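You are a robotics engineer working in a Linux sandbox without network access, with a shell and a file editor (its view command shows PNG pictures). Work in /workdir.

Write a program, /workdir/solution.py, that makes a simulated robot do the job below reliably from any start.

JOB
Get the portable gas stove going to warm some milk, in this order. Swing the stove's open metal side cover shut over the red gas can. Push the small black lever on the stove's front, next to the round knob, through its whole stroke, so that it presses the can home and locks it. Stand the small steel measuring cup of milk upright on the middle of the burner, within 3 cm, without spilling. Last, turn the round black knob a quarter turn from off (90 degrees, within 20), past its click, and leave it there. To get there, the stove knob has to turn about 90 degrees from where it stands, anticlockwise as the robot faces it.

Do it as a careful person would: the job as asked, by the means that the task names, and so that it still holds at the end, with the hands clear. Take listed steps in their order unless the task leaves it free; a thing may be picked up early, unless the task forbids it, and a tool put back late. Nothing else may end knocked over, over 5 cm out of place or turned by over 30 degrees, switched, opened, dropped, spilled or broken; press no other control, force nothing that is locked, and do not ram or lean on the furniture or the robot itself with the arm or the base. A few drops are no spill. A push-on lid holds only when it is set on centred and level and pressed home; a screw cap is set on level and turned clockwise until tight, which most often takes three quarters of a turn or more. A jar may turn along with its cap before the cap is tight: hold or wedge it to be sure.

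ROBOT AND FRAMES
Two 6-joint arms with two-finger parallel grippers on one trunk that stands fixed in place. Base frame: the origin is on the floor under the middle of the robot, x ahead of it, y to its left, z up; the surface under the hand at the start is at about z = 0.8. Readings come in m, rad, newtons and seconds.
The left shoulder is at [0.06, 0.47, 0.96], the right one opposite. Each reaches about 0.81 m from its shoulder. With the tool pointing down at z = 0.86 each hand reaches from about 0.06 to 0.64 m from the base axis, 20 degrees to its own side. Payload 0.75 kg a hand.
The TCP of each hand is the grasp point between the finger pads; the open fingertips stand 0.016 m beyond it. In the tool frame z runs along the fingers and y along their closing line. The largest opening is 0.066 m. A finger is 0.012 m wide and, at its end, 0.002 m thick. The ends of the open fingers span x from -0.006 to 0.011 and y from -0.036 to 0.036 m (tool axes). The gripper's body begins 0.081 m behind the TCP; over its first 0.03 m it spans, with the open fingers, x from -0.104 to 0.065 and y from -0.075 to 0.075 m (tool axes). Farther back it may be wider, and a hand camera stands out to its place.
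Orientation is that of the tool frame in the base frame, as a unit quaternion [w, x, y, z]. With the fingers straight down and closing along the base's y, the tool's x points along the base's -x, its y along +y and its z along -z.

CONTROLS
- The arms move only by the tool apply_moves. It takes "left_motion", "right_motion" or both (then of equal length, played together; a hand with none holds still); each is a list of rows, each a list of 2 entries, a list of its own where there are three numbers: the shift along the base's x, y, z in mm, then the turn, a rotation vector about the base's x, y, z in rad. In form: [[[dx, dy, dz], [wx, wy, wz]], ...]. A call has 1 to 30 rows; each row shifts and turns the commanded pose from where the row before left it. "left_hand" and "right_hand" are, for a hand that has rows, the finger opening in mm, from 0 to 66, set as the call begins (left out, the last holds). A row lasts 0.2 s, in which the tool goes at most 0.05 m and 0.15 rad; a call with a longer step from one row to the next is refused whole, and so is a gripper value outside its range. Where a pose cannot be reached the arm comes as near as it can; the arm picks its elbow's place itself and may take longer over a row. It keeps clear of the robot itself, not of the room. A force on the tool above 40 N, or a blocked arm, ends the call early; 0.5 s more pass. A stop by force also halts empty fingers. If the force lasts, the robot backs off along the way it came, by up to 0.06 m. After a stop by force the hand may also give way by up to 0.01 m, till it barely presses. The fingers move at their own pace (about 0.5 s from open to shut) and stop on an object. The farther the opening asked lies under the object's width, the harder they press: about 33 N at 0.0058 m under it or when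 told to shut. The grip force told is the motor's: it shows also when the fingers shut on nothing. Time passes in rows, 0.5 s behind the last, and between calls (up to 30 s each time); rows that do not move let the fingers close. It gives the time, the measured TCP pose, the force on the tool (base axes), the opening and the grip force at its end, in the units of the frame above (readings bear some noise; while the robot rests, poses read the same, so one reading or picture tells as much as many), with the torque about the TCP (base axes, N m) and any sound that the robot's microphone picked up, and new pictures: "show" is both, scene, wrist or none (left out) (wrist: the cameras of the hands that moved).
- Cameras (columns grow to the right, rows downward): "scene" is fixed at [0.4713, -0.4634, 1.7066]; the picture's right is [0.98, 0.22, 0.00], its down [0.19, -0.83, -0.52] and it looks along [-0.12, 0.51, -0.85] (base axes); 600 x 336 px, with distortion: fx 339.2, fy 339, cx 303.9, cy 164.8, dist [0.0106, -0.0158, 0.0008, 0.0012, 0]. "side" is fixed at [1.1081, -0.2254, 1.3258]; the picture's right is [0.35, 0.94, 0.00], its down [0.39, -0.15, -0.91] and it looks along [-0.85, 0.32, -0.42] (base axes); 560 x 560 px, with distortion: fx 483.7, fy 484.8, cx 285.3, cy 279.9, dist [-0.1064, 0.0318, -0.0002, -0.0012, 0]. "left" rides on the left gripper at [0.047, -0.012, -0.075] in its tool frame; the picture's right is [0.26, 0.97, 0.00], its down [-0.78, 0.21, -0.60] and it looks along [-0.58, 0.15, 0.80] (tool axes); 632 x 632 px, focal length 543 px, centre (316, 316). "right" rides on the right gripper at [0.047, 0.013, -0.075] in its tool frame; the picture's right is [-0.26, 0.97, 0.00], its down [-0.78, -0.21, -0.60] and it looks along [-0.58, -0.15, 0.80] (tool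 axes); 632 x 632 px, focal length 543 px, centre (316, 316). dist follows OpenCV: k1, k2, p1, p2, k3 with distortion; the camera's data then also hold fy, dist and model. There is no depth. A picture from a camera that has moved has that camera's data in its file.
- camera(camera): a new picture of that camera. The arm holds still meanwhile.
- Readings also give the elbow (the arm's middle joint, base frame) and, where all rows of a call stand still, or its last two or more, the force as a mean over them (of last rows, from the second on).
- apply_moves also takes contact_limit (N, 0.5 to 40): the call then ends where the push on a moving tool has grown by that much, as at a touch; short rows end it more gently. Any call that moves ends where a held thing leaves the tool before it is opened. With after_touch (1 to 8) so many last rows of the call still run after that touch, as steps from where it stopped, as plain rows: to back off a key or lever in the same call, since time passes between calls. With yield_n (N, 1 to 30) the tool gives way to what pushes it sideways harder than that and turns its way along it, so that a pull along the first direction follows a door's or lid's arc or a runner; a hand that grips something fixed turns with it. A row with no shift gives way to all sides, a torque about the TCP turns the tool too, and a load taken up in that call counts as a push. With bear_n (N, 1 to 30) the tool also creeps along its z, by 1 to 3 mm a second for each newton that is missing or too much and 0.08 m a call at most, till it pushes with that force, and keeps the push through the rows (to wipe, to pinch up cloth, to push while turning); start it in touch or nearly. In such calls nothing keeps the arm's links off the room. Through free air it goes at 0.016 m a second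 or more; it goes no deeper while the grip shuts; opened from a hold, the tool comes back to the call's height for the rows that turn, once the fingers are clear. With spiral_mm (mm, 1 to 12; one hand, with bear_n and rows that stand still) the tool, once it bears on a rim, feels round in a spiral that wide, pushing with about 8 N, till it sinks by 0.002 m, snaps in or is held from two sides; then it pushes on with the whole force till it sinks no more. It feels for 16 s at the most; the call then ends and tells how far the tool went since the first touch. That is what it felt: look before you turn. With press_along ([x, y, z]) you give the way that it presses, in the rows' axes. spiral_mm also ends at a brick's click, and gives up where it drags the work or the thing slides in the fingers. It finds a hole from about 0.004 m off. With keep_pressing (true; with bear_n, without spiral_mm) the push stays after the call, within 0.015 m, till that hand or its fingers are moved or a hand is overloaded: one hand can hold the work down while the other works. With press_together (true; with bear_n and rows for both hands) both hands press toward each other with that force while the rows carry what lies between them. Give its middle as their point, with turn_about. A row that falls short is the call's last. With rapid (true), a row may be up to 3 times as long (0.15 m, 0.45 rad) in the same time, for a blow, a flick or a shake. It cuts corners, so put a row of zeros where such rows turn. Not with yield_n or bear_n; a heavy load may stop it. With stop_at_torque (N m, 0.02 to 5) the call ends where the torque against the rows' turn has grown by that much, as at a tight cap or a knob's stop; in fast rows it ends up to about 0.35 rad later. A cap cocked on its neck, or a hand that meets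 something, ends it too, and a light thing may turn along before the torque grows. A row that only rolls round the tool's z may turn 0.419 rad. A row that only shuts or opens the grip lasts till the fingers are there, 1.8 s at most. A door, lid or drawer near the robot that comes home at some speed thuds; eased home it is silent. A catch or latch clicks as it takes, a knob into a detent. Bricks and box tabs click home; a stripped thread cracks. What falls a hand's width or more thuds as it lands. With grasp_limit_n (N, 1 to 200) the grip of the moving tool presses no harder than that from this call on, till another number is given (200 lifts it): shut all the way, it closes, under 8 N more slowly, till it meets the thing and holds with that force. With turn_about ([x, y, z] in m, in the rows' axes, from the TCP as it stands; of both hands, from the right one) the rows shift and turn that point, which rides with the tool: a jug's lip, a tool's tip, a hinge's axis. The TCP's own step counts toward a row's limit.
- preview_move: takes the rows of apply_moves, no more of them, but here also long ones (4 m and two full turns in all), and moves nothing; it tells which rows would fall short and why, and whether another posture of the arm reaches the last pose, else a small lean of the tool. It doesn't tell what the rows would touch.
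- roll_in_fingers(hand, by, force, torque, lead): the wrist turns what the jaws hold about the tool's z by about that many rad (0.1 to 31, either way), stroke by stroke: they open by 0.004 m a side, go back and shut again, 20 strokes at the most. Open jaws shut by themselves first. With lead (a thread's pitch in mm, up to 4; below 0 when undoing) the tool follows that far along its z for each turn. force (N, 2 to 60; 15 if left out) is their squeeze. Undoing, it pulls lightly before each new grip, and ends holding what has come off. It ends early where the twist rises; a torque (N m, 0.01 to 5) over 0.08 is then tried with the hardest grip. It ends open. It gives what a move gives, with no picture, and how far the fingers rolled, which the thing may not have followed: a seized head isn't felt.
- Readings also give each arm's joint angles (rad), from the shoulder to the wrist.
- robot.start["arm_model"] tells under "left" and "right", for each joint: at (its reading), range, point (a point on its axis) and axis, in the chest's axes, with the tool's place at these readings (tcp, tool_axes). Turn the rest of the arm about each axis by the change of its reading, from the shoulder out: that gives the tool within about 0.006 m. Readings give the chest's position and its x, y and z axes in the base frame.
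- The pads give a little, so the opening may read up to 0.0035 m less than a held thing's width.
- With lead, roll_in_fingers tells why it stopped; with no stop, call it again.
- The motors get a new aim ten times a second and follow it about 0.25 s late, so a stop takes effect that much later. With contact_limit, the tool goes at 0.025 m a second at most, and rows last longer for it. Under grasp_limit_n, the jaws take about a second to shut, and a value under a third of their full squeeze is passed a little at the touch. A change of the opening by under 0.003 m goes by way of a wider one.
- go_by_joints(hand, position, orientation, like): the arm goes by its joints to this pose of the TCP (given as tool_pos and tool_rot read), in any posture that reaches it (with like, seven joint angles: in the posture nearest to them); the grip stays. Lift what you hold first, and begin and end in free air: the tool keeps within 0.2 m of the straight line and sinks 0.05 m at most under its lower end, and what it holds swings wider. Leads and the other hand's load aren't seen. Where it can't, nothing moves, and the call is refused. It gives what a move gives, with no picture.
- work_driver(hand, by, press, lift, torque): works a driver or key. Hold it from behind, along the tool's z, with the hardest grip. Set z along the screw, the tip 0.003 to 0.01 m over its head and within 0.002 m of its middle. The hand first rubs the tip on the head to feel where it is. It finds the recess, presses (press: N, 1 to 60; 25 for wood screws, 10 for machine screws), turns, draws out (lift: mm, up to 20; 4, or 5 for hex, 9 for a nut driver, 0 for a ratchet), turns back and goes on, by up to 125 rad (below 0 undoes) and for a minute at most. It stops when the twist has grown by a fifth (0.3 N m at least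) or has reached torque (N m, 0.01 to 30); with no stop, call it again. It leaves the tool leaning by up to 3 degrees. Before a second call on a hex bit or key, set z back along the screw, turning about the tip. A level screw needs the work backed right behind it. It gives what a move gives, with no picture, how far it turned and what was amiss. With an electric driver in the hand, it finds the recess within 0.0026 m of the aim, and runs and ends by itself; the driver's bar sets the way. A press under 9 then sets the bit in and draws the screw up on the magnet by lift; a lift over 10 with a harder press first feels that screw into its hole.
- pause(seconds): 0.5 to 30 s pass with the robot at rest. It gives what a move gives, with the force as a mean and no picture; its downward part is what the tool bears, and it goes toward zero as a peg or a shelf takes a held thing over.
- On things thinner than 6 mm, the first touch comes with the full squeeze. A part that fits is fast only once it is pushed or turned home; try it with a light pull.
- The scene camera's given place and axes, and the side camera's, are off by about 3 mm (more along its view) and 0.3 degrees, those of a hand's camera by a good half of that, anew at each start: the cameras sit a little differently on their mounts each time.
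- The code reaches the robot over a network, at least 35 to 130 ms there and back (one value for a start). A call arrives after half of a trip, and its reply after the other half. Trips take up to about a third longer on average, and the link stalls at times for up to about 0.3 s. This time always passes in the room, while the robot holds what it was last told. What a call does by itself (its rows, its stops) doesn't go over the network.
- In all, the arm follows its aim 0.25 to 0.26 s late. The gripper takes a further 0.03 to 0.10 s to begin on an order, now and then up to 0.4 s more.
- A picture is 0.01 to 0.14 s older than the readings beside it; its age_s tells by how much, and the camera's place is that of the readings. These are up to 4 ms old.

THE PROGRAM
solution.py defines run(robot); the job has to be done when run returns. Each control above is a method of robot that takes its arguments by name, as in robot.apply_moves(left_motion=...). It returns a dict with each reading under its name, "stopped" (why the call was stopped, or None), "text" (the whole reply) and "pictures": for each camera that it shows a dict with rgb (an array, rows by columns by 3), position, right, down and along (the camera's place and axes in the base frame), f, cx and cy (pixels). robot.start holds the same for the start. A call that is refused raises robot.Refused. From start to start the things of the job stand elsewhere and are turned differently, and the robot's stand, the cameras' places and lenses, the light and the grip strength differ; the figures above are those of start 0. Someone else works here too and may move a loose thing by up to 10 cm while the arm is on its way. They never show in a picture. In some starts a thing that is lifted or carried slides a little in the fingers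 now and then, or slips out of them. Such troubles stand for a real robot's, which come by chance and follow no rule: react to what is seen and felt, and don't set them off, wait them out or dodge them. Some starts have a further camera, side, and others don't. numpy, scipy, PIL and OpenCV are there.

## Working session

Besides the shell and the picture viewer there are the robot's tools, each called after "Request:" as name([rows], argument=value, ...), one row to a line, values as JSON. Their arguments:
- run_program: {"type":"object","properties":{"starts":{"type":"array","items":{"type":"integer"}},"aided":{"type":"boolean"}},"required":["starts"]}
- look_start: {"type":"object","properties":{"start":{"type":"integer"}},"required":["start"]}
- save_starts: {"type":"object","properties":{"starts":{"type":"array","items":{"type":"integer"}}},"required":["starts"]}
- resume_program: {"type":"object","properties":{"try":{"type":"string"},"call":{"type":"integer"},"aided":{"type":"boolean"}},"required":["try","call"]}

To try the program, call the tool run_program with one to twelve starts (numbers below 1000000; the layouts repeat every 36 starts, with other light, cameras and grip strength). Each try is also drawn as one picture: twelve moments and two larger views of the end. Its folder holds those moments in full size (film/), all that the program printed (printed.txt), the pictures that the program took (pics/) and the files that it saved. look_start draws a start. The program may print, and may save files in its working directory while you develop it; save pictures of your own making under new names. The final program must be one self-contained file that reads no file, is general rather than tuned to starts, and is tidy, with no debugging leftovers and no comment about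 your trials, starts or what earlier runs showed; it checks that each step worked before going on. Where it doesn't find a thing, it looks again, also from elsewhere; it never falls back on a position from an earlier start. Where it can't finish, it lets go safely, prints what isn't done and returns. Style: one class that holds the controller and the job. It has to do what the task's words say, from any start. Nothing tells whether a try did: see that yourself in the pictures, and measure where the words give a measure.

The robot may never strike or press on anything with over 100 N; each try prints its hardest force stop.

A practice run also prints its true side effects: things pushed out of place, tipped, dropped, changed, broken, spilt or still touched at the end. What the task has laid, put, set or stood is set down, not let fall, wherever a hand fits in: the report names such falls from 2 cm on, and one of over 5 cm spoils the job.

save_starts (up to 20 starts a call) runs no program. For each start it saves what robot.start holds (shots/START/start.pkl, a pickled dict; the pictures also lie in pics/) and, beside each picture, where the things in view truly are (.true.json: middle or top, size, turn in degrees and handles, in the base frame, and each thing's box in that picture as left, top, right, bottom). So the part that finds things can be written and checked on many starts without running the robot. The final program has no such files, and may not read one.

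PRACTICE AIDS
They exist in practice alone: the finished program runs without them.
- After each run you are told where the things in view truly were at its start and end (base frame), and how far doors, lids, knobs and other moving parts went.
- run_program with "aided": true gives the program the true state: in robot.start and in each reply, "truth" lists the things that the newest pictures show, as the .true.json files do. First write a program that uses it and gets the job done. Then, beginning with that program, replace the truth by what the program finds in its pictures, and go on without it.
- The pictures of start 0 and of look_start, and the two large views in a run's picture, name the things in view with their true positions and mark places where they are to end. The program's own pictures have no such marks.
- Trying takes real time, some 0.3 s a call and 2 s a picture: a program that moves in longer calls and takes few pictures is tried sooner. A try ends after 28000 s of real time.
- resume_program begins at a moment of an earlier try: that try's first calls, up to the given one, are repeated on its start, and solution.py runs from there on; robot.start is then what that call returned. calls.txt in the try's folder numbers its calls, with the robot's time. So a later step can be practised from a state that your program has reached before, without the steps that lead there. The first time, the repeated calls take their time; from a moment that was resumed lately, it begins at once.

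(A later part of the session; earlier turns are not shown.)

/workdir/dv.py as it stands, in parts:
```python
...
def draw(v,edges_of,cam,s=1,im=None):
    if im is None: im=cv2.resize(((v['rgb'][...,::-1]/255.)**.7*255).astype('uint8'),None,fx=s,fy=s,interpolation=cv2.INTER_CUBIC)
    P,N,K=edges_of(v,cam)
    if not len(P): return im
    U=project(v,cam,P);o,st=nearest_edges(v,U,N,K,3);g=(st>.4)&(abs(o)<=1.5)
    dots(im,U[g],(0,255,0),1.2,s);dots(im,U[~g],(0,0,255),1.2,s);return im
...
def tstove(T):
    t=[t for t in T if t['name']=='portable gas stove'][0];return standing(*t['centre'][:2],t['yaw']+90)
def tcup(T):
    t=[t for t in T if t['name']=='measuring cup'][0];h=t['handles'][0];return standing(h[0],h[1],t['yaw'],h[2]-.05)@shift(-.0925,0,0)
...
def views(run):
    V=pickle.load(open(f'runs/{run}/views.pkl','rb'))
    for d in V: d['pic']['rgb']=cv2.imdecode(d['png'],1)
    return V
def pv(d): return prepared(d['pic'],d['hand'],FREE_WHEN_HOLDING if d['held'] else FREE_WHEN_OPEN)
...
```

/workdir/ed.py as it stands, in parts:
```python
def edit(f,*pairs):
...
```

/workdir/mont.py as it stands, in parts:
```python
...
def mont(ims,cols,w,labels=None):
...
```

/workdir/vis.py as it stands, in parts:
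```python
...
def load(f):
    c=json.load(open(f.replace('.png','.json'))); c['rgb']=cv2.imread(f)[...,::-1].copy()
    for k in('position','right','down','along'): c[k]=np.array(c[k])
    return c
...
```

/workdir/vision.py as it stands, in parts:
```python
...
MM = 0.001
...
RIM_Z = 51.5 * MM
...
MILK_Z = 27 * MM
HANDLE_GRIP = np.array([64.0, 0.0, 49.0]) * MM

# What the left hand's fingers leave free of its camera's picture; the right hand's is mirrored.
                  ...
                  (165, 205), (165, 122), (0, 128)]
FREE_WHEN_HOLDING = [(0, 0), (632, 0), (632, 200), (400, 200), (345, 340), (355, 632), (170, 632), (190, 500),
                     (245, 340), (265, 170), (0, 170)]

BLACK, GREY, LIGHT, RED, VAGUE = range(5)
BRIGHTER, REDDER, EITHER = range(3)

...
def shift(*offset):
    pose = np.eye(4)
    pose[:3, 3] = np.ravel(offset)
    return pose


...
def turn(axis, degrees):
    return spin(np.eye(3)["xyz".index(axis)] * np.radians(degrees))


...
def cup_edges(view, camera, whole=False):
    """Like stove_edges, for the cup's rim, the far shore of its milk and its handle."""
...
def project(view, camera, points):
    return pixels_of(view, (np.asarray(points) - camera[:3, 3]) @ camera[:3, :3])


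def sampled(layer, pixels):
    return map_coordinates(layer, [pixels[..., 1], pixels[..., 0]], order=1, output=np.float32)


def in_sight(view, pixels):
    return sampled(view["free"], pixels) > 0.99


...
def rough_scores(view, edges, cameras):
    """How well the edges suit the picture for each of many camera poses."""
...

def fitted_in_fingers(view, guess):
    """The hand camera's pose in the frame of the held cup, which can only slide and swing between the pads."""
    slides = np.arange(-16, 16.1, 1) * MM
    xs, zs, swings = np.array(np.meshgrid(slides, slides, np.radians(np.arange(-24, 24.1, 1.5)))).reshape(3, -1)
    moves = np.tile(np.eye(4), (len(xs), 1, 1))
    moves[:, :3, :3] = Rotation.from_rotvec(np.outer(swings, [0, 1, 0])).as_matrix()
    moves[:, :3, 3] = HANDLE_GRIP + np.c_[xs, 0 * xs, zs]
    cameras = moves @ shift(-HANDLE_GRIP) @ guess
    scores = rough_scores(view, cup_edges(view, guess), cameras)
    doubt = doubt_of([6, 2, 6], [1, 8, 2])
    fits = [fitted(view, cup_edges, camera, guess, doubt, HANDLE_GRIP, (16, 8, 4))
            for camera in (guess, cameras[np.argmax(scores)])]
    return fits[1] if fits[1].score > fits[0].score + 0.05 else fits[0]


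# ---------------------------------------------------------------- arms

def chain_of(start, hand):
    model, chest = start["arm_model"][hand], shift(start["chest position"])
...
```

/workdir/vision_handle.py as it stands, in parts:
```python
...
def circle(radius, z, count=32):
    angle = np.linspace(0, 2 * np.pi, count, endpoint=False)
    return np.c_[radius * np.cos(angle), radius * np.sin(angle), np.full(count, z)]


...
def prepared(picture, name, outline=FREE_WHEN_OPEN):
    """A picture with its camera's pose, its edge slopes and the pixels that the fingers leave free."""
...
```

```bash
cd /workdir && cat dev.py mk.sh show.sh ed.py; cat dv.py; ls runs
```

```text
# ---- dev tail
import sys, pickle, time as _t
np.set_printoptions(precision=4,suppress=True,linewidth=200)
def _fmt(s): return '%s %s'%((s[:3]*1000).round(1),np.degrees(s[3:]).round(1))
class Rec:
    def __init__(s,r): s.r=r; s.start=r.start; s.Refused=r.Refused; s.n=0; s.T={}; s.note(r.start); s.q5=9
    def note(s,o):
        for t in o.get('truth',[]): s.T[t['name']]=t
    def camera(s,**k):
        o=s.r.camera(**k); s.n+=1; s.note(o); return o
    def apply_moves(s,**k):
        o=s.r.apply_moves(**k); s.n+=1; s.note(o)
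        s.q5=min(s.q5,o['left_joint angles'][5],o['right_joint angles'][5])
        ex=[l for l in o['text'].split('\n') if l and not l.startswith(('time','left_','right_','chest','left joints allow','right joints allow'))]
        if ex or o['stopped']: print(s.n,'   !!',o['time'],o['stopped'],ex)
        return o
class DevJob(StoveJob):
    V=[]
    def truth(s,thing):
        T=s.robot.T
        if thing=='stove' and 'portable gas stove' in T:
            t=T['portable gas stove']; return standing(*t['centre'][:2],t['yaw']+90)
        if thing=='cup' and 'measuring cup' in T:
            t=T['measuring cup'];h=t['handles'][0]; return standing(h[0],h[1],t['yaw'],h[2]-.05)@shift(-.0925,0,0)
    def p(s,*a): print(s.robot.n,'t%.0f'%s.reading['time'],*a); sys.stdout.flush()
    def keep(s,view,**k):
        s.V.append(dict(n=s.robot.n,pic={a:view[a] for a in('position','right','down','along','f','cx','cy')},png=cv2.imencode('.png',view['rgb'])[1],T=dict(s.robot.T),build=(s.cover_open,s.lever_down,s.cup_on_stove),**k))
    def snap(s,hand,outline=FREE_WHEN_OPEN):
        v=super().snap(hand,outline); s.keep(v,hand=hand,held=outline is not FREE_WHEN_OPEN,cam=s.tool(hand)@s.mount(hand,v),tool=s.tool(hand),grip=dict(s.grip or {})); return v
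    def learn(s,thing,hand,view,fit):
        e=s.camera_at(thing,hand,view); m=np.linalg.inv(s.mount(hand,view)); super().learn(thing,hand,view,fit); X=s.truth(thing)
        s.V[-1].setdefault('fit',{})[thing]=fit.camera
        s.p('look',thing,hand,'%.2f'%fit.score,'innov',_fmt(step_between(e@m,fit.camera@m)),'at',s.place(thing)[:3,3].round(3),'%.0f'%yaw_of(s.place(thing)),'' if X is None else 'err '+_fmt(step_between(X,s.place(thing))))
    def spot(s,thing,view,xs,ys):
        r=super().spot(thing,view,xs,ys); s.p('spot',thing,view['close'],r,r and s.places[thing][:3,3]); return r
    def move(s,hand,goal,pace=0.03,within=0.01):
        n=s.robot.n
        try: super().move(hand,goal,pace,within)
        finally:
            if s.robot.n-n>3: s.p('  move',hand,s.robot.n-n,within,_fmt(step_between(goal,s.tool(hand))),s.reading[hand+'_ft_force'])
    def follow(s,hand,path,touching=False):
        super().follow(hand,path,touching)
        if touching: s.p('  touch',_fmt(step_between(path[-1],s.tool(hand))),s.reading[hand+'_ft_force'],s.width(hand))
    def close_on(s,hand,name,a,b):
        try: super().close_on(hand,name,a,b)
        finally: s.p('close',name,'%.1f'%s.width(hand),s.reading[hand+'_grasp_force'])
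    def seems(s,view,camera,feature):
        s.p('seems',feature,[round(float(evidence(view,s.edges_of('stove',**{feature:v}),camera))) for v in(True,False)]); return super().seems(view,camera,feature)
    def plan_carry(s):
        r=super().plan_carry(); s.p('plan',r[0],'lean %.0f'%(180-tilt_of(r[1])),r[2][:3,3]); return r
    def watch_grip(s,hand):
        try: return super().watch_grip(hand)
        finally:
            X=s.truth('cup'); c=s.tool(hand)@s.grip['cup']; t=s.robot.T.get('measuring cup',{})
            s.p('held',hand,'%.1f'%s.width(hand),c[:3,3],'tilt %.1f'%tilt_of(c),'grip',(np.linalg.inv(s.grip['cup'])[:3,3]*1000).round(1),'' if X is None else 'err %s true tilt %s foot %s'%(_fmt(step_between(X,c)),t['tilt'],t['foot_top_z'][0]))
    def cup_stands_well(s):
        r=super().cup_stands_well(); c=np.linalg.inv(s.place('stove')@shift(BURNER))@s.place('cup'); s.p('stands',r,(c[:3,3]*1000).round(1),'%.1f'%tilt_of(c)); return r
    def knob_stroke(s,g,d):
        s.p('knob est %.0f'%s.knob_turned,'true',s.robot.T.get('stove knob',{}).get('now')); super().knob_stroke(g,d); s.p('knob rolled to %.0f'%s.knob_turned)
def run(robot):
    out=sys.stdout; sys.stdout=open('out.txt','w'); j=DevJob(Rec(robot))
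    try: j.run()
    except Exception:
        import traceback; traceback.print_exc(file=sys.stdout); print('CRASH',file=out)
    finally:
        j.p('knob',j.knob_turned,'minq5',j.robot.q5,*[np.degrees(j.state[j.block[h,'offset']]).round(1) for h in HANDS]); pickle.dump(j.V,open('views.pkl','wb')); sys.stdout=out
#!/bin/bash
cat "$@" > solution.py
#!/bin/bash
for r in "$@"; do echo == $r; sed -n '/spot cup/,/stands True/p' $r/out.txt | sed 's/  */ /g; s/innov.* at / /; s/grip \[[^]]*\]//' | grep -v '!!.*None' | uniq -f2 | cut -c1-170; done
def edit(f,*pairs):
    s=open(f).read()
    for p in pairs:
        if len(p)==2:
            assert s.count(p[0])==1,(s.count(p[0]),p[0]); s=s.replace(*p)
        else:
            a=s.index(p[0]);b=s.index(p[1],a); s=s[:a]+p[2]+s[b:]
    open(f,'w').write(s)
from vision import *
import vision,pickle,json,time,glob,sys
from functools import partial
from mont import mont
from vis import load,dots
np.set_printoptions(precision=4,suppress=True,linewidth=160)
wview=prepared
def draw(v,edges_of,cam,s=1,im=None):
    if im is None: im=cv2.resize(((v['rgb'][...,::-1]/255.)**.7*255).astype('uint8'),None,fx=s,fy=s,interpolation=cv2.INTER_CUBIC)
    P,N,K=edges_of(v,cam)
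    if not len(P): return im
    U=project(v,cam,P);o,st=nearest_edges(v,U,N,K,3);g=(st>.4)&(abs(o)<=1.5)
    dots(im,U[g],(0,255,0),1.2,s);dots(im,U[~g],(0,0,255),1.2,s);return im
def tpose(o,h):
    q=o[h+'_tool_rot'];return shift(o[h+'_tool_pos'])@spin(Rotation.from_quat([*q[1:],q[0]]).as_rotvec())
def tstove(T):
    t=[t for t in T if t['name']=='portable gas stove'][0];return standing(*t['centre'][:2],t['yaw']+90)
def tcup(T):
    t=[t for t in T if t['name']=='measuring cup'][0];h=t['handles'][0];return standing(h[0],h[1],t['yaw'],h[2]-.05)@shift(-.0925,0,0)
def fmt(s): return '%s %s'%((s[:3]*1000).round(1),np.degrees(s[3:]).round(1))
def views(run):
    V=pickle.load(open(f'runs/{run}/views.pkl','rb'))
    for d in V: d['pic']['rgb']=cv2.imdecode(d['png'],1)
    return V
def pv(d): return prepared(d['pic'],d['hand'],FREE_WHEN_HOLDING if d['held'] else FREE_WHEN_OPEN)
def face(v,cam,s=8):
    g=np.arange(-22*s,22*s)/s*MM;Y,Z=np.meshgrid(-g,-g);P=KNOB_FACE+np.stack([0*Y,Y,Z],-1)
    im=sampled(v['pic_grey'] if 'pic_grey' in v else v['grey'],project(v,cam,P));im=cv2.cvtColor(((im/160).clip(0,1)**.6*255).astype('uint8'),cv2.COLOR_GRAY2BGR)
    for r in(0,9,14):cv2.circle(im,(22*s,22*s),r*s+1,(0,160,0),1)
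    return im
003_start0
004_start0
005_start0
006_start0
007_start0
008_start19
008_start9
009_start19
009_start9
010_start19
011_start101
011_start102
011_start103
011_start104
011_start105
011_start106
011_start107
011_start108
012_start103
012_start107
```

```bash
cd /workdir && sed 's/  */ /g; s/innov.* at / /' runs/012_start103/out.txt | cut -c1-200
```

```text
5 t6 spot stove False True [0.5027 0.2578 0.8 ]
8 t15 look stove left 0.65  [0.501 0.256 0.8 ] -0 err [ 1. 5.8 -0.1] [ 0. -0. -0.]
8 t15 seems cover_open [243, 140]
11 t20 look stove left 0.63  [0.502 0.256 0.8 ] -0 err [1.7 5.9 0.2] [ 0. 0. -0.]
15 !! 27.2 None ['heard: click']
20 t33 look stove left 0.74  [0.501 0.256 0.8 ] 0 err [1.2 6. 0.2] [0. 0. 0.]
20 t33 seems cover_open [147, 350]
23 t38 look stove left 0.58  [0.499 0.257 0.8 ] -0 err [-1. 7.5 0.3] [ 0. 0. -0.2]
23 t38 seems lever_down [238, 268]
26 t41 look stove left 0.58  [0.498 0.257 0.8 ] 0 err [-2. 7.1 0.3] [0. 0. 0.1]
32 t48 move left 4 0.0015 [0.5 0.3 1.1] [-0.1 0.2 0.1] [5.4, -4.7, -6.6]
33 t49 close lever 14.0 27.3
34 !! 50.8 None ['heard: click']
34 t51 touch [ 0.1 -0.2 2.7] [ 0.1 -0. -0. ] [-3.9, -3.2, 15.0] 14.0
35 t52 touch [ 0.4 -0.3 6.3] [-0.1 -0.4 -0.1] [-10.8, 2.8, 24.2] 14.0
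41 t58 look stove left 0.60  [0.498 0.258 0.8 ] -0 err [-1.6 7.6 0.3] [ 0. 0. -0.3]
41 t58 seems lever_down [283, 248]
44 t62 spot cup False True [ 0.3713 -0.1425 0.8 ]
44 t62 plan right lean 10 [0.41 0. 0.8 ]
47 t75 look cup right 0.84  [ 0.37 -0.143 0.8 ] -92 err [2.7 1.6 0. ] [-0. -0. -1.6]
47 t75 plan right lean 10 [0.41 0. 0.8 ]
50 t78 look cup right 0.85  [ 0.37 -0.143 0.8 ] -92 err [2.7 1.7 0. ] [-0. -0. -1.7]
58 t87 move right 4 0.0015 [ 1.4 -0.3 -0.1] [ 0. 0.2 -0.1] [-9.3, -10.5, 0.3]
59 t88 close cup 3.5 27.3
60 t89 held right 3.5 [ 0.3698 -0.1427 0.8001] tilt 0.0 grip [-23.2 -27.1 47.3] err [-3.7 -1.1 0.1] [ -0. -0. -10.7] true tilt 1 foot 0.799
62 t91 held right 2.9 [ 0.37 -0.144 0.822] tilt 0.4 grip [-23.2 -27.1 47.3] err [-3.3 -0.8 7. ] [ -0.4 0.2 -12.5] true tilt 3 foot 0.813
65 t95 held right 2.9 [0.4099 0.0002 0.8241] tilt 0.3 grip [-23.2 -27.1 47.3] err [-4. 0.1 6.1] [ -0.2 -0.2 -12.1] true tilt 3 foot 0.816
67 t97 held right 2.9 [0.4091 0.0012 0.8107] tilt 0.1 grip [-23.2 -27.1 47.3] err [-4.8 0.2 6.7] [ 0.1 0.1 -11.7] true tilt 4 foot 0.802
71 t101 held right 3.1 [0.4095 0.0001 0.7993] tilt 0.2 grip [-23.2 -27.1 47.3] err [-4.3 -0.4 0.3] [ -0.1 -0.2 -13.2] true tilt 1 foot 0.799
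74 t105 plan left lean 10 [0.5076 0.2985 0.8853]
79 t114 look cup left 0.87  [0.413 0.003 0.8 ] -78 err [-1.2 1.9 0. ] [-0. -0. -0.4]
79 t114 plan left lean 10 [0.5061 0.2951 0.8852]
81 t116 look cup left 0.87  [0.412 0.004 0.8 ] -78 err [-1.4 2.1 -0. ] [-0. -0. -0.4]
88 t124 move left 4 0.0015 [-1. -0.4 -0.6] [ 0.3 -0.1 0.1] [-2.8, 3.4, -5.8]
89 t125 close cup 4.4 28.0
90 t126 held left 4.4 [0.4123 0.0033 0.8004] tilt 0.1 grip [-23. 27.4 47.2] err [-1.4 2.8 1.4] [-0.1 0. -0.4] true tilt 2 foot 0.798
93 t128 held left 4.0 [0.4128 0.0011 0.8243] tilt 0.3 grip [-23. 27.4 47.2] err [-0.6 3.3 6.3] [0.3 0.1 0.5] true tilt 5 foot 0.813
97 t132 held left 4.0 [0.4284 0.0539 0.8272] tilt 0.4 grip [-23. 27.4 47.2] err [-1.9 3.1 6.2] [ 0. -0.4 0.6] true tilt 5 foot 0.817
101 t137 held left 4.0 [0.4274 0.0549 0.9224] tilt 0.3 grip [-23. 27.4 47.2] err [-2. 3.1 6.4] [0.2 0.1 0.6] true tilt 5 foot 0.911
104 t143 held left 4.0 [0.5045 0.2975 0.9248] tilt 0.1 grip [-23. 27.4 47.2] err [-4.9 2.7 5.8] [-0.1 0. 0.4] true tilt 5 foot 0.915
108 t147 held left 4.0 [0.5056 0.2958 0.8939] tilt 0.1 grip [-23. 27.4 47.2] err [-4.8 3. 5.9] [0.1 0.1 0.6] true tilt 5 foot 0.883
112 t151 held left 4.3 [0.507 0.2948 0.8849] tilt 0.3 grip [-23. 27.4 47.2] err [-5.7 3.4 0.9] [ 0.1 -0.3 -0.1] true tilt 3 foot 0.881
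118 t158 look stove left 0.68  [0.495 0.255 0.8 ] -0 err [-4.6 4.7 0.4] [ 0. 0. -0.4]
118 t158 look cup left 0.79  [0.507 0.295 0.887] -78 err [-5. 2. 2.4] [-0.4 -0.2 -0.8]
118 t158 stands True [ 2.5 -0.4 2.2] 0.5
121 t163 look stove left 0.53  [0.496 0.254 0.801] -0 err [-3.7 4.2 0.5] [ 0. 0. -0.4]
121 t163 knob est -4 true 0.0
127 t170 close knob 39.4 28.3
128 t173 touch [ 0.4 -0.2 -0.2] [ 0.8 -0.1 0.9] [2.4, -11.0, -1.4] 39.4
132 t177 knob rolled to 27
135 t181 look stove left 0.52  [0.497 0.255 0.801] -1 err [-3.1 4.1 0.6] [ 0. 0. -1.1]
135 t181 knob est 30 true 31.0
142 t188 move left 5 0.0015 [-0.1 -1.3 1.6] [ 0. -0.3 -0.1] [3.6, -10.2, -5.7]
143 t189 close knob 39.7 28.3
144 t192 touch [ 1.4 -0.7 -0.8] [ 1.1 -0.1 0.6] [5.4, -12.6, -3.0] 39.4
148 t196 knob rolled to 59
151 t199 look stove left 0.52  [0.497 0.256 0.801] -1 err [-2.1 3.7 0.6] [ 0. 0. -0.4]
151 t199 knob est 58 true 59.3
158 t207 move left 4 0.0015 [-0.2 -0. -0.3] [ 0.2 -0. -0. ] [-0.3, 3.3, -8.4]
159 t208 close knob 40.0 27.9
160 !! 210.7 None ['heard: click']
160 t211 touch [ 3.2 -3.2 -0.7] [0.3 0. 0.9] [4.5, -15.1, -4.2] 40.0
164 t215 knob rolled to 90
167 t218 look stove left 0.52  [0.498 0.255 0.801] -1 err [-2.8 3.1 0.6] [ 0. 0.1 -0.9]
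170 t223 look stove left 0.60  [0.499 0.255 0.801] -1 err [-2.2 2.5 0.8] [ 0. 0.1 -0.7]
170 t223 knob est 98 true 96.0
175 t231 close knob 40.6 28.4
176 t233 touch [ 0.1 -0.2 0. ] [ 0.1 -0. -0. ] [-5.6, 13.7, 2.8] 40.599999999999994
180 t238 knob rolled to 90
182 t239 look stove left 0.52  [0.499 0.256 0.801] -1 err [-2.3 3.5 0.8] [ 0. 0.1 -1.2]
Done: the stove is on, with the cup on its burner.
185 t244 knob 92.0 minq5 0.522 [-0.2 -0.2 0.5 -0.8 1.1 -2.6] [ 0.3 0.2 -0.1 0.7 -0.5 -1.6]
```

```bash
cd /workdir && ./show.sh runs/012_start107; ls runs/012_start107 runs/012_start107/pics | head -30
```

```text
== runs/012_start107
40 t58 spot cup False True [0.372 0.0205 0.8 ]
40 t58 plan left lean 0 [0.5507 0.3372 0.8849]
43 t70 look cup left 0.88  [0.365 0.022 0.8 ] -91 err [-8.6 -3.1 -0.1] [-0. -0. -0.9]
43 t70 plan left lean 0 [0.5521 0.3369 0.885 ]
45 t72 look cup left 0.89  [0.365 0.022 0.8 ] -91 err [-8.8 -3.2 -0.2] [-0. -0. -0.8]
53 t81 move left 5 0.0015 [ 0.3 0.8 -0.6] [0. 0.2 0.1] [-2.5, 3.1, -7.9]
54 t82 close cup 3.9 33.3
55 t83 held left 3.6 [0.3653 0.0221 0.8001] tilt 0.1  err [-6.8 -4.1 2.1] [-0.1 -0.1 4.2] true tilt 3 foot 0.795
58 t85 held left 3.6 [0.3654 0.0226 0.8258] tilt 0.2  err [-6.7 -3.6 4.8] [ 0.2 -0.1 4. ] true tilt 4 foot 0.818
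60 t88 held left 3.6 [0.4106 0.0937 0.8289] tilt 0.7  err [-6.4 -4.4 4.9] [-0.4 -0.5 3.8] true tilt 4 foot 0.82
62 t90 held left 3.6 [0.4066 0.0944 0.9242] tilt 0.4  err [-6.4 -5.7 5.2] [-0.2 -0.3 3.8] true tilt 4 foot 0.916
65 t96 held left 3.6 [0.5534 0.3386 0.9246] tilt 0.2  err [-4.6 -7.5 7.6] [ 0. -0.2 4.2] true tilt 5 foot 0.913
70 t101 move left 5 0.002 [ 0.3 -0.6 -1. ] [ 0.1 -0.3 0. ] [0.1, -0.2, -6.6]
71 t102 held left 3.6 [0.5528 0.3363 0.8942] tilt 0.3  err [-4.3 -7.9 7.2] [-0. -0.3 4.1] true tilt 5 foot 0.883
74 t105 held left 3.8 [0.5525 0.3363 0.8854] tilt 0.5  err [-5. -8. 1.4] [-0.4 -0.3 3.4] true tilt 2 foot 0.882
80 t111 look stove left 0.70  [0.543 0.295 0.8 ] -0 err [-6.6 -3.9 0.2] [-0. 0. -0.4]
80 t111 look cup left 0.87  [0.551 0.338 0.887] -95 err [-7.5 -7. 1.8] [-0.3 -0.1 -0.8]
80 t111 stands True [-1.8 2.7 1.8] 0.3
runs/012_start107:
calls.txt
film
film.png
out.txt
pics
printed.txt
solution.py
views.pkl

runs/012_start107/pics:
000_left.json
000_left.png
000_right.json
000_right.png
000_scene.json
000_scene.png
000_side.json
000_side.png
006_scene.json
006_scene.png
010_left.json
010_left.png
012_left.json
012_left.png
023_left.json
023_left.png
026_left.json
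026_left.png
029_left.json
```

```bash
cd /workdir && cat mont.py; cat > t7.py <<'E'
from dv import *
ims=[]
for run,ns in (('012_start103',(60,65,93,104)),('012_start107',(55,58,65,74))):
    for d in views(run):
        if d['held'] and d['n'] in ns:
            v=prepared(d['pic'],d['hand'],[(0,0),(632,0),(632,632),(0,632)])
            cam=np.linalg.inv(d['tool']@d['grip']['cup'])@d['cam']
            ims.append(draw(v,cup_edges,cam))
im=np.vstack([np.hstack(ims[:4]),np.hstack(ims[4:])]); cv2.imwrite('v/a.png',cv2.resize(im,None,fx=.62,fy=.62,interpolation=cv2.INTER_AREA))
E
python t7.py
```

```text
import cv2,sys,numpy as np
def mont(ims,cols,w,labels=None):
    o=[]
    for k,im in enumerate(ims):
        h=int(ims[0].shape[0]*w/ims[0].shape[1])
        im=cv2.resize(im,(w,h),interpolation=cv2.INTER_AREA if w<im.shape[1] else cv2.INTER_CUBIC)
        if labels: cv2.putText(im,str(labels[k]),(4,16),0,0.5,(0,255,255),1)
        o.append(im)
    while len(o)%cols:o.append(o[0]*0)
    return np.vstack([np.hstack(o[i:i+cols]) for i in range(0,len(o),cols)])
if __name__=='__main__':
    out,cols,w=sys.argv[1],int(sys.argv[2]),int(sys.argv[3])
    fs=sys.argv[4:]
    cv2.imwrite(out,mont([cv2.imread(f) for f in fs],cols,w,['/'.join(f.split('/')[-3::2]) for f in fs]))
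```

View /workdir/v/a.png

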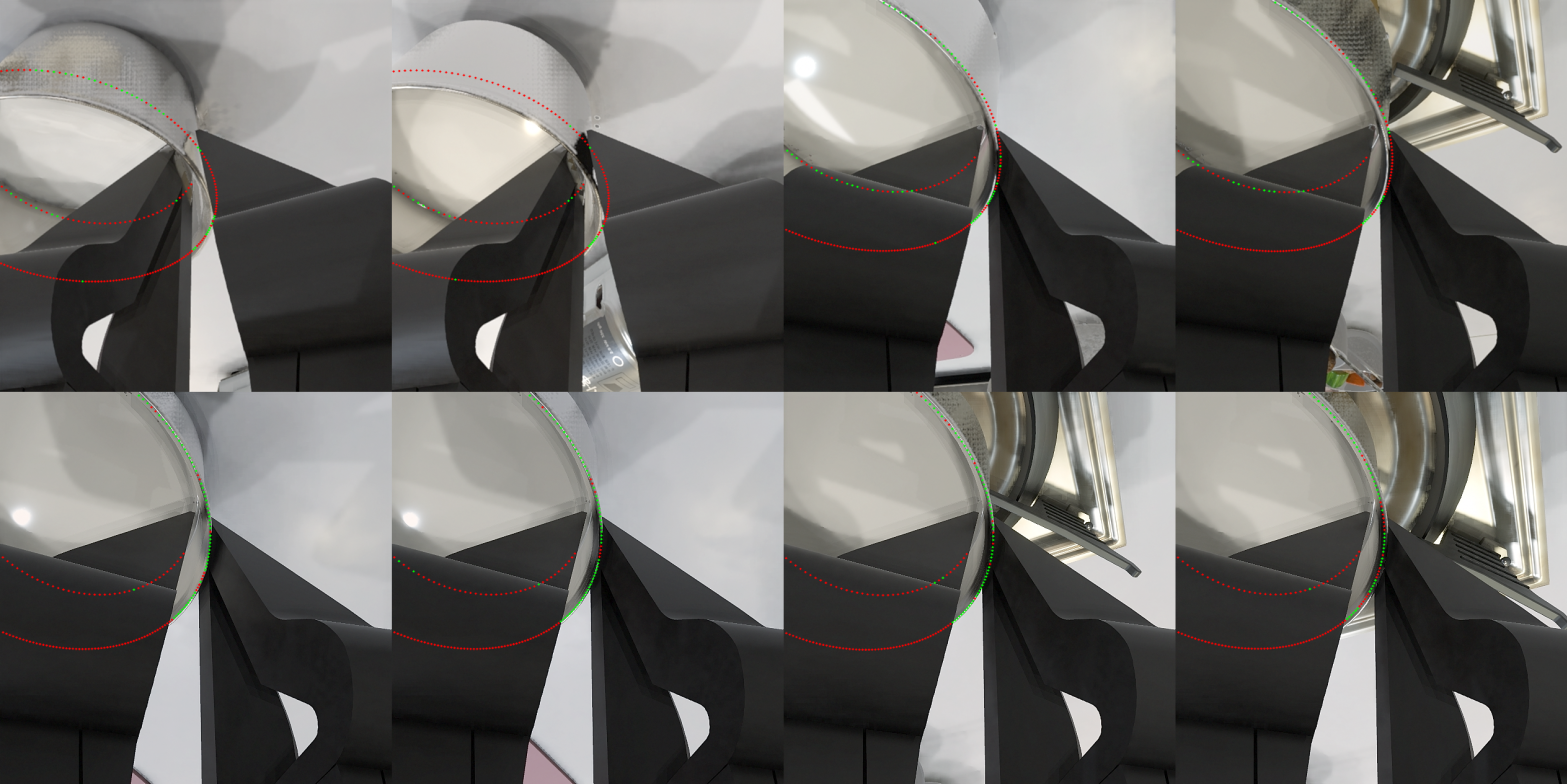

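```bash
cd /workdir && cat > t8.py <<'E'
from dv import *
import os
im=np.full((700,1000,3),255,np.uint8)
def px(x,y): return int(500-y*700),int(700-x*700)
names={}
for s in range(36):
    T={}
    for f in glob.glob(f'shots/{s}/pics/*.true.json'):
        j=json.load(open(f)); j=j if isinstance(j,list) else j.get('things',j)
        for t in j: T[t['name']]=t
    if s==0: print([ {k:v for k,v in t.items() if k!='box'} for t in T.values()][-1])
    c=tcup(list(T.values())); st=tstove(list(T.values()))
    cv2.circle(im,px(*c[:2,3]),4,(255,0,0),-1)
    for n,t in T.items():
        if any(k in n for k in('stove','measuring','lever','cover','gas')): continue
        p=t.get('centre') or t.get('top'); names[n]=names.get(n,0)+1
        sz=t.get('size',[0,0,0]); r=max(sz[:2])/2
        if r<.25: cv2.circle(im,px(*p[:2]),int(r*700),(0,0,255),1)
        d=np.hypot(p[0]-c[0,3],p[1]-c[1,3])-r
        if d<.2 and r<.25: print(s,n,np.round(p,2),np.round(sz,2),'cup',c[:2,3].round(2),'gap %.2f'%d)
    x,y=st[:2,3]; cv2.rectangle(im,px(x-.135,y-.145),px(x+.115,y+.145),(0,150,0),1)
for x in np.arange(0,1,.1): cv2.putText(im,'%.1f'%x,px(x,.7),0,.4,(0,0,0))
for y in np.arange(-.6,.7,.1): cv2.putText(im,'%.1f'%y,px(.01,y),0,.4,(0,0,0))
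print(names); cv2.imwrite('v/a.png',im)
E
python t8.py; sed -n 12,18p runs/012_start103/calls.txt | cut -c1-250; cat runs/012_start103/printed.txt
```

```text
{'name': 'utensil drawer', 'centre': [0.463, -0.134, 0.702], 'handles': [[0.249, -0.134, 0.715]], 'moves': 'slides', 'axis': [-1.0, 0.0, 0.0], 'now': 0.0, 'shut_open': [0.0, 0.33]}
0 utensil drawer [ 0.46 -0.13  0.7 ] [0 0 0] cup [ 0.45 -0.18] gap 0.04
1 utensil drawer [ 0.51 -0.13  0.7 ] [0 0 0] cup [ 0.42 -0.13] gap 0.09
2 utensil drawer [ 0.41 -0.13  0.7 ] [0 0 0] cup [ 0.33 -0.02] gap 0.14
3 butane can [0.56 0.2  0.84] [0.06 0.06 0.18] cup [0.47 0.08] gap 0.11
3 utensil drawer [ 0.46 -0.08  0.7 ] [0 0 0] cup [0.47 0.08] gap 0.16
4 butane can [0.51 0.15 0.84] [0.06 0.06 0.18] cup [ 0.45 -0.06] gap 0.19
5 chopping board [ 0.63 -0.25  0.8 ] [0.37 0.26 0.  ] cup [ 0.43 -0.04] gap 0.10
6 utensil drawer [ 0.46 -0.13  0.7 ] [0 0 0] cup [ 0.35 -0.08] gap 0.13
7 butane can [0.56 0.15 0.84] [0.06 0.06 0.18] cup [ 0.4  -0.01] gap 0.19
7 utensil drawer [ 0.46 -0.13  0.7 ] [0 0 0] cup [ 0.4  -0.01] gap 0.14
8 utensil drawer [ 0.46 -0.13  0.7 ] [0 0 0] cup [ 0.35 -0.11] gap 0.12
9 utensil drawer [ 0.51 -0.13  0.7 ] [0 0 0] cup [ 0.48 -0.08] gap 0.06
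10 utensil drawer [ 0.46 -0.13  0.7 ] [0 0 0] cup [ 0.36 -0.2 ] gap 0.12
11 chopping board [ 0.63 -0.3   0.8 ] [0.37 0.26 0.  ] cup [ 0.4  -0.13] gap 0.10
12 butane can [0.61 0.15 0.84] [0.06 0.06 0.18] cup [0.46 0.04] gap 0.15
13 utensil drawer [ 0.51 -0.08  0.7 ] [0 0 0] cup [ 0.39 -0.13] gap 0.13
14 chopping board [ 0.68 -0.25  0.8 ] [0.37 0.26 0.  ] cup [ 0.49 -0.03] gap 0.11
15 butane can [0.56 0.15 0.84] [0.06 0.06 0.18] cup [0.43 0.01] gap 0.16
16 butane can [0.51 0.15 0.84] [0.06 0.06 0.18] cup [0.35 0.01] gap 0.18
17 chopping board [ 0.68 -0.25  0.8 ] [0.37 0.26 0.  ] cup [0.42 0.01] gap 0.18
18 utensil drawer [ 0.46 -0.13  0.7 ] [0 0 0] cup [ 0.38 -0.19] gap 0.10
19 utensil drawer [ 0.46 -0.13  0.7 ] [0 0 0] cup [ 0.48 -0.09] gap 0.05
20 butane can [0.56 0.15 0.84] [0.06 0.06 0.18] cup [0.43 0.01] gap 0.16
21 butane can [0.51 0.2  0.84] [0.06 0.06 0.18] cup [0.43 0.09] gap 0.10
21 can pusher [0.58 0.21 0.84] [0 0 0] cup [0.43 0.09] gap 0.19
22 utensil drawer [ 0.51 -0.13  0.7 ] [0 0 0] cup [ 0.44 -0.19] gap 0.09
23 utensil drawer [ 0.41 -0.13  0.7 ] [0 0 0] cup [ 0.32 -0.21] gap 0.11
24 utensil drawer [ 0.51 -0.08  0.7 ] [0 0 0] cup [0.41 0.  ] gap 0.14
26 chopping board [ 0.68 -0.25  0.8 ] [0.37 0.26 0.  ] cup [ 0.43 -0.15] gap 0.09
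28 utensil drawer [ 0.51 -0.13  0.7 ] [0 0 0] cup [0.5  0.02] gap 0.16
28 butane can [0.61 0.15 0.84] [0.06 0.06 0.18] cup [0.5  0.02] gap 0.13
30 utensil drawer [ 0.46 -0.13  0.7 ] [0 0 0] cup [ 0.39 -0.17] gap 0.08
31 chopping board [ 0.63 -0.3   0.8 ] [0.37 0.26 0.  ] cup [ 0.37 -0.14] gap 0.12
32 utensil drawer [ 0.46 -0.13  0.7 ] [0 0 0] cup [ 0.38 -0.12] gap 0.08
33 utensil drawer [ 0.46 -0.08  0.7 ] [0 0 0] cup [ 0.45 -0.16] gap 0.07
34 utensil drawer [ 0.51 -0.13  0.7 ] [0 0 0] cup [ 0.41 -0.15] gap 0.11
{'butane can': 36, 'can pusher': 24, 'utensil drawer': 20, 'cutlery drawer': 10, 'kitchen timer dial': 10, 'kitchen timer': 10, 'salt shaker': 10, 'kitchen scale': 10, 'chopping board': 10, 'linen drawer': 2, 'kitchen scale tare button': 5}
12 22.0 s apply_moves
13 23.2 s apply_moves
14 24.4 s apply_moves
15 27.2 s apply_moves
16 28.2 s apply_moves
17 29.6 s apply_moves
18 31.4 s apply_moves
```

View /workdir/v/a.png

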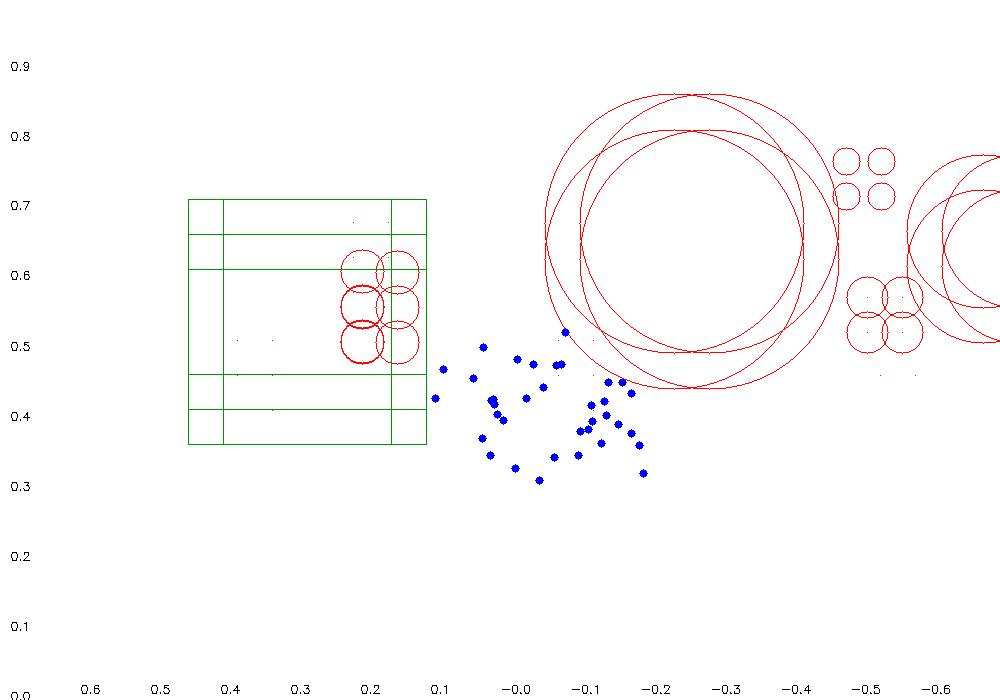

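```bash
cd /workdir && python - <<'E'
from ed import edit
edit('vision.py',("FREE_WHEN_HOLDING = [","\nBLACK, GREY","FREE_WHEN_HOLDING = [(0, 0), (632, 0), (632, 375), (570, 345), (345, 190), (308, 180), (88, 248), (0, 238)]\n"))
E
cat > t7.py <<'E'
from dv import *
ims=[]
def unroll(v,cam,az):
    R,A=np.meshgrid(np.arange(28,48,.1)*MM,np.radians(az+np.arange(-80,80,.4)),indexing='ij')
    P=np.stack([R*np.cos(A),R*np.sin(A),0*R+RIM_Z],-1);U=project(v,cam,P)
    im=(sampled(v['grey'],U)*in_sight(v,U)).astype('uint8');im=cv2.cvtColor(im,8);im[110,::6]=(0,0,255);return im
for run in sys.argv[1:]:
    for d in views(run):
        if d['held']:
            v=pv(d)
            cam=np.linalg.inv(d['tool']@d['grip']['cup'])@d['cam']
            g=np.linalg.inv(d['grip']['cup'])[:3,3]
            im=unroll(v,cam,np.degrees(np.arctan2(g[1],g[0])));cv2.putText(im,'%s %d'%(d['hand'],d['n']),(4,16),0,.5,(0,255,255));ims.append(im[:,200:] if 0 else im)
cv2.imwrite('v/a.png',mont(ims,5,300))
E
python t7.py 012_start103 012_start107
```

```text
(no output)
```

View /workdir/v/a.png

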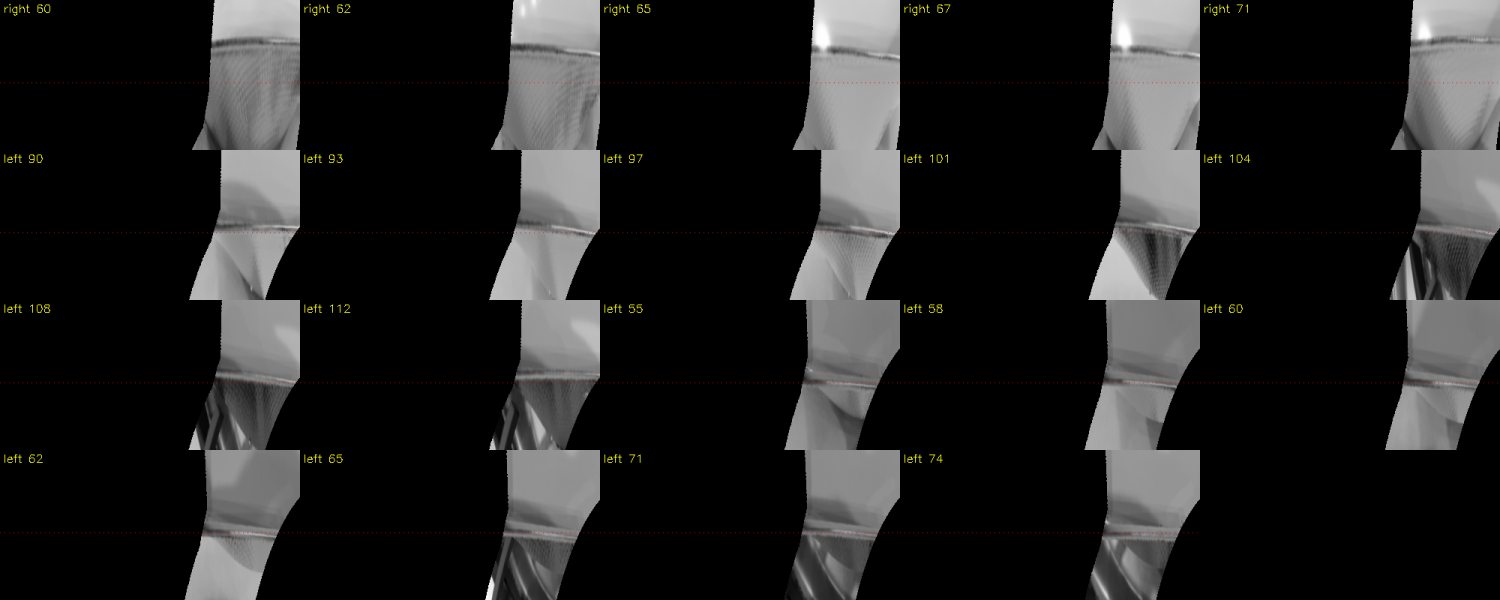

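```bash
cd /workdir && python - <<'E'
from ed import edit
edit('vision.py',("def fitted_in_fingers","\n\n# ---------------------------------------------------------------- arms",'''def likeliest_cup(view, camera, cups):
    """The index of that one among these poses of the cup whose rim suits the picture best."""
    cameras = np.linalg.inv(cups) @ camera
    return np.argmax(rough_scores(view, cup_edges(view, cameras[len(cameras) // 2]), cameras))
'''),("HANDLE_GRIP = np.array([64.0, 0.0, 49.0]) * MM\n",""))
E
cat > t6.py <<'E'
from dv import *
for run in sys.argv[1:]:
    last=None
    for d in views(run):
        if d['held']:
            v=pv(d); m=np.linalg.inv(d['tool'])@d['cam']; c=d['grip']['cup']
            if last is None or not np.allclose(last,c):
                last=c; ys=np.arange(-18,18.1,.5); k=likeliest_cup(v,m,[turn('z',y)@c for y in ys]); cup=turn('z',ys[k])@c; print('\n',run,d['hand'],'yaw',ys[k],end=': ')
            zs=np.arange(-6,22.1,.5); print(zs[likeliest_cup(v,m,[shift(0,0,z*MM)@cup for z in zs])],end=' ')
E
python t6.py 012_start103 012_start107
```

```text
 012_start103 right yaw -9.0: -0.5 -3.0 -1.5 -2.0 -0.5 
 012_start103 left yaw -0.5: 1.0 0.0 0.5 -1.5 0.0 -1.0 -2.5 
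 012_start107 left yaw 0.5: 0.0 2.0 3.5 2.5 5.0 1.5 5.0 
```

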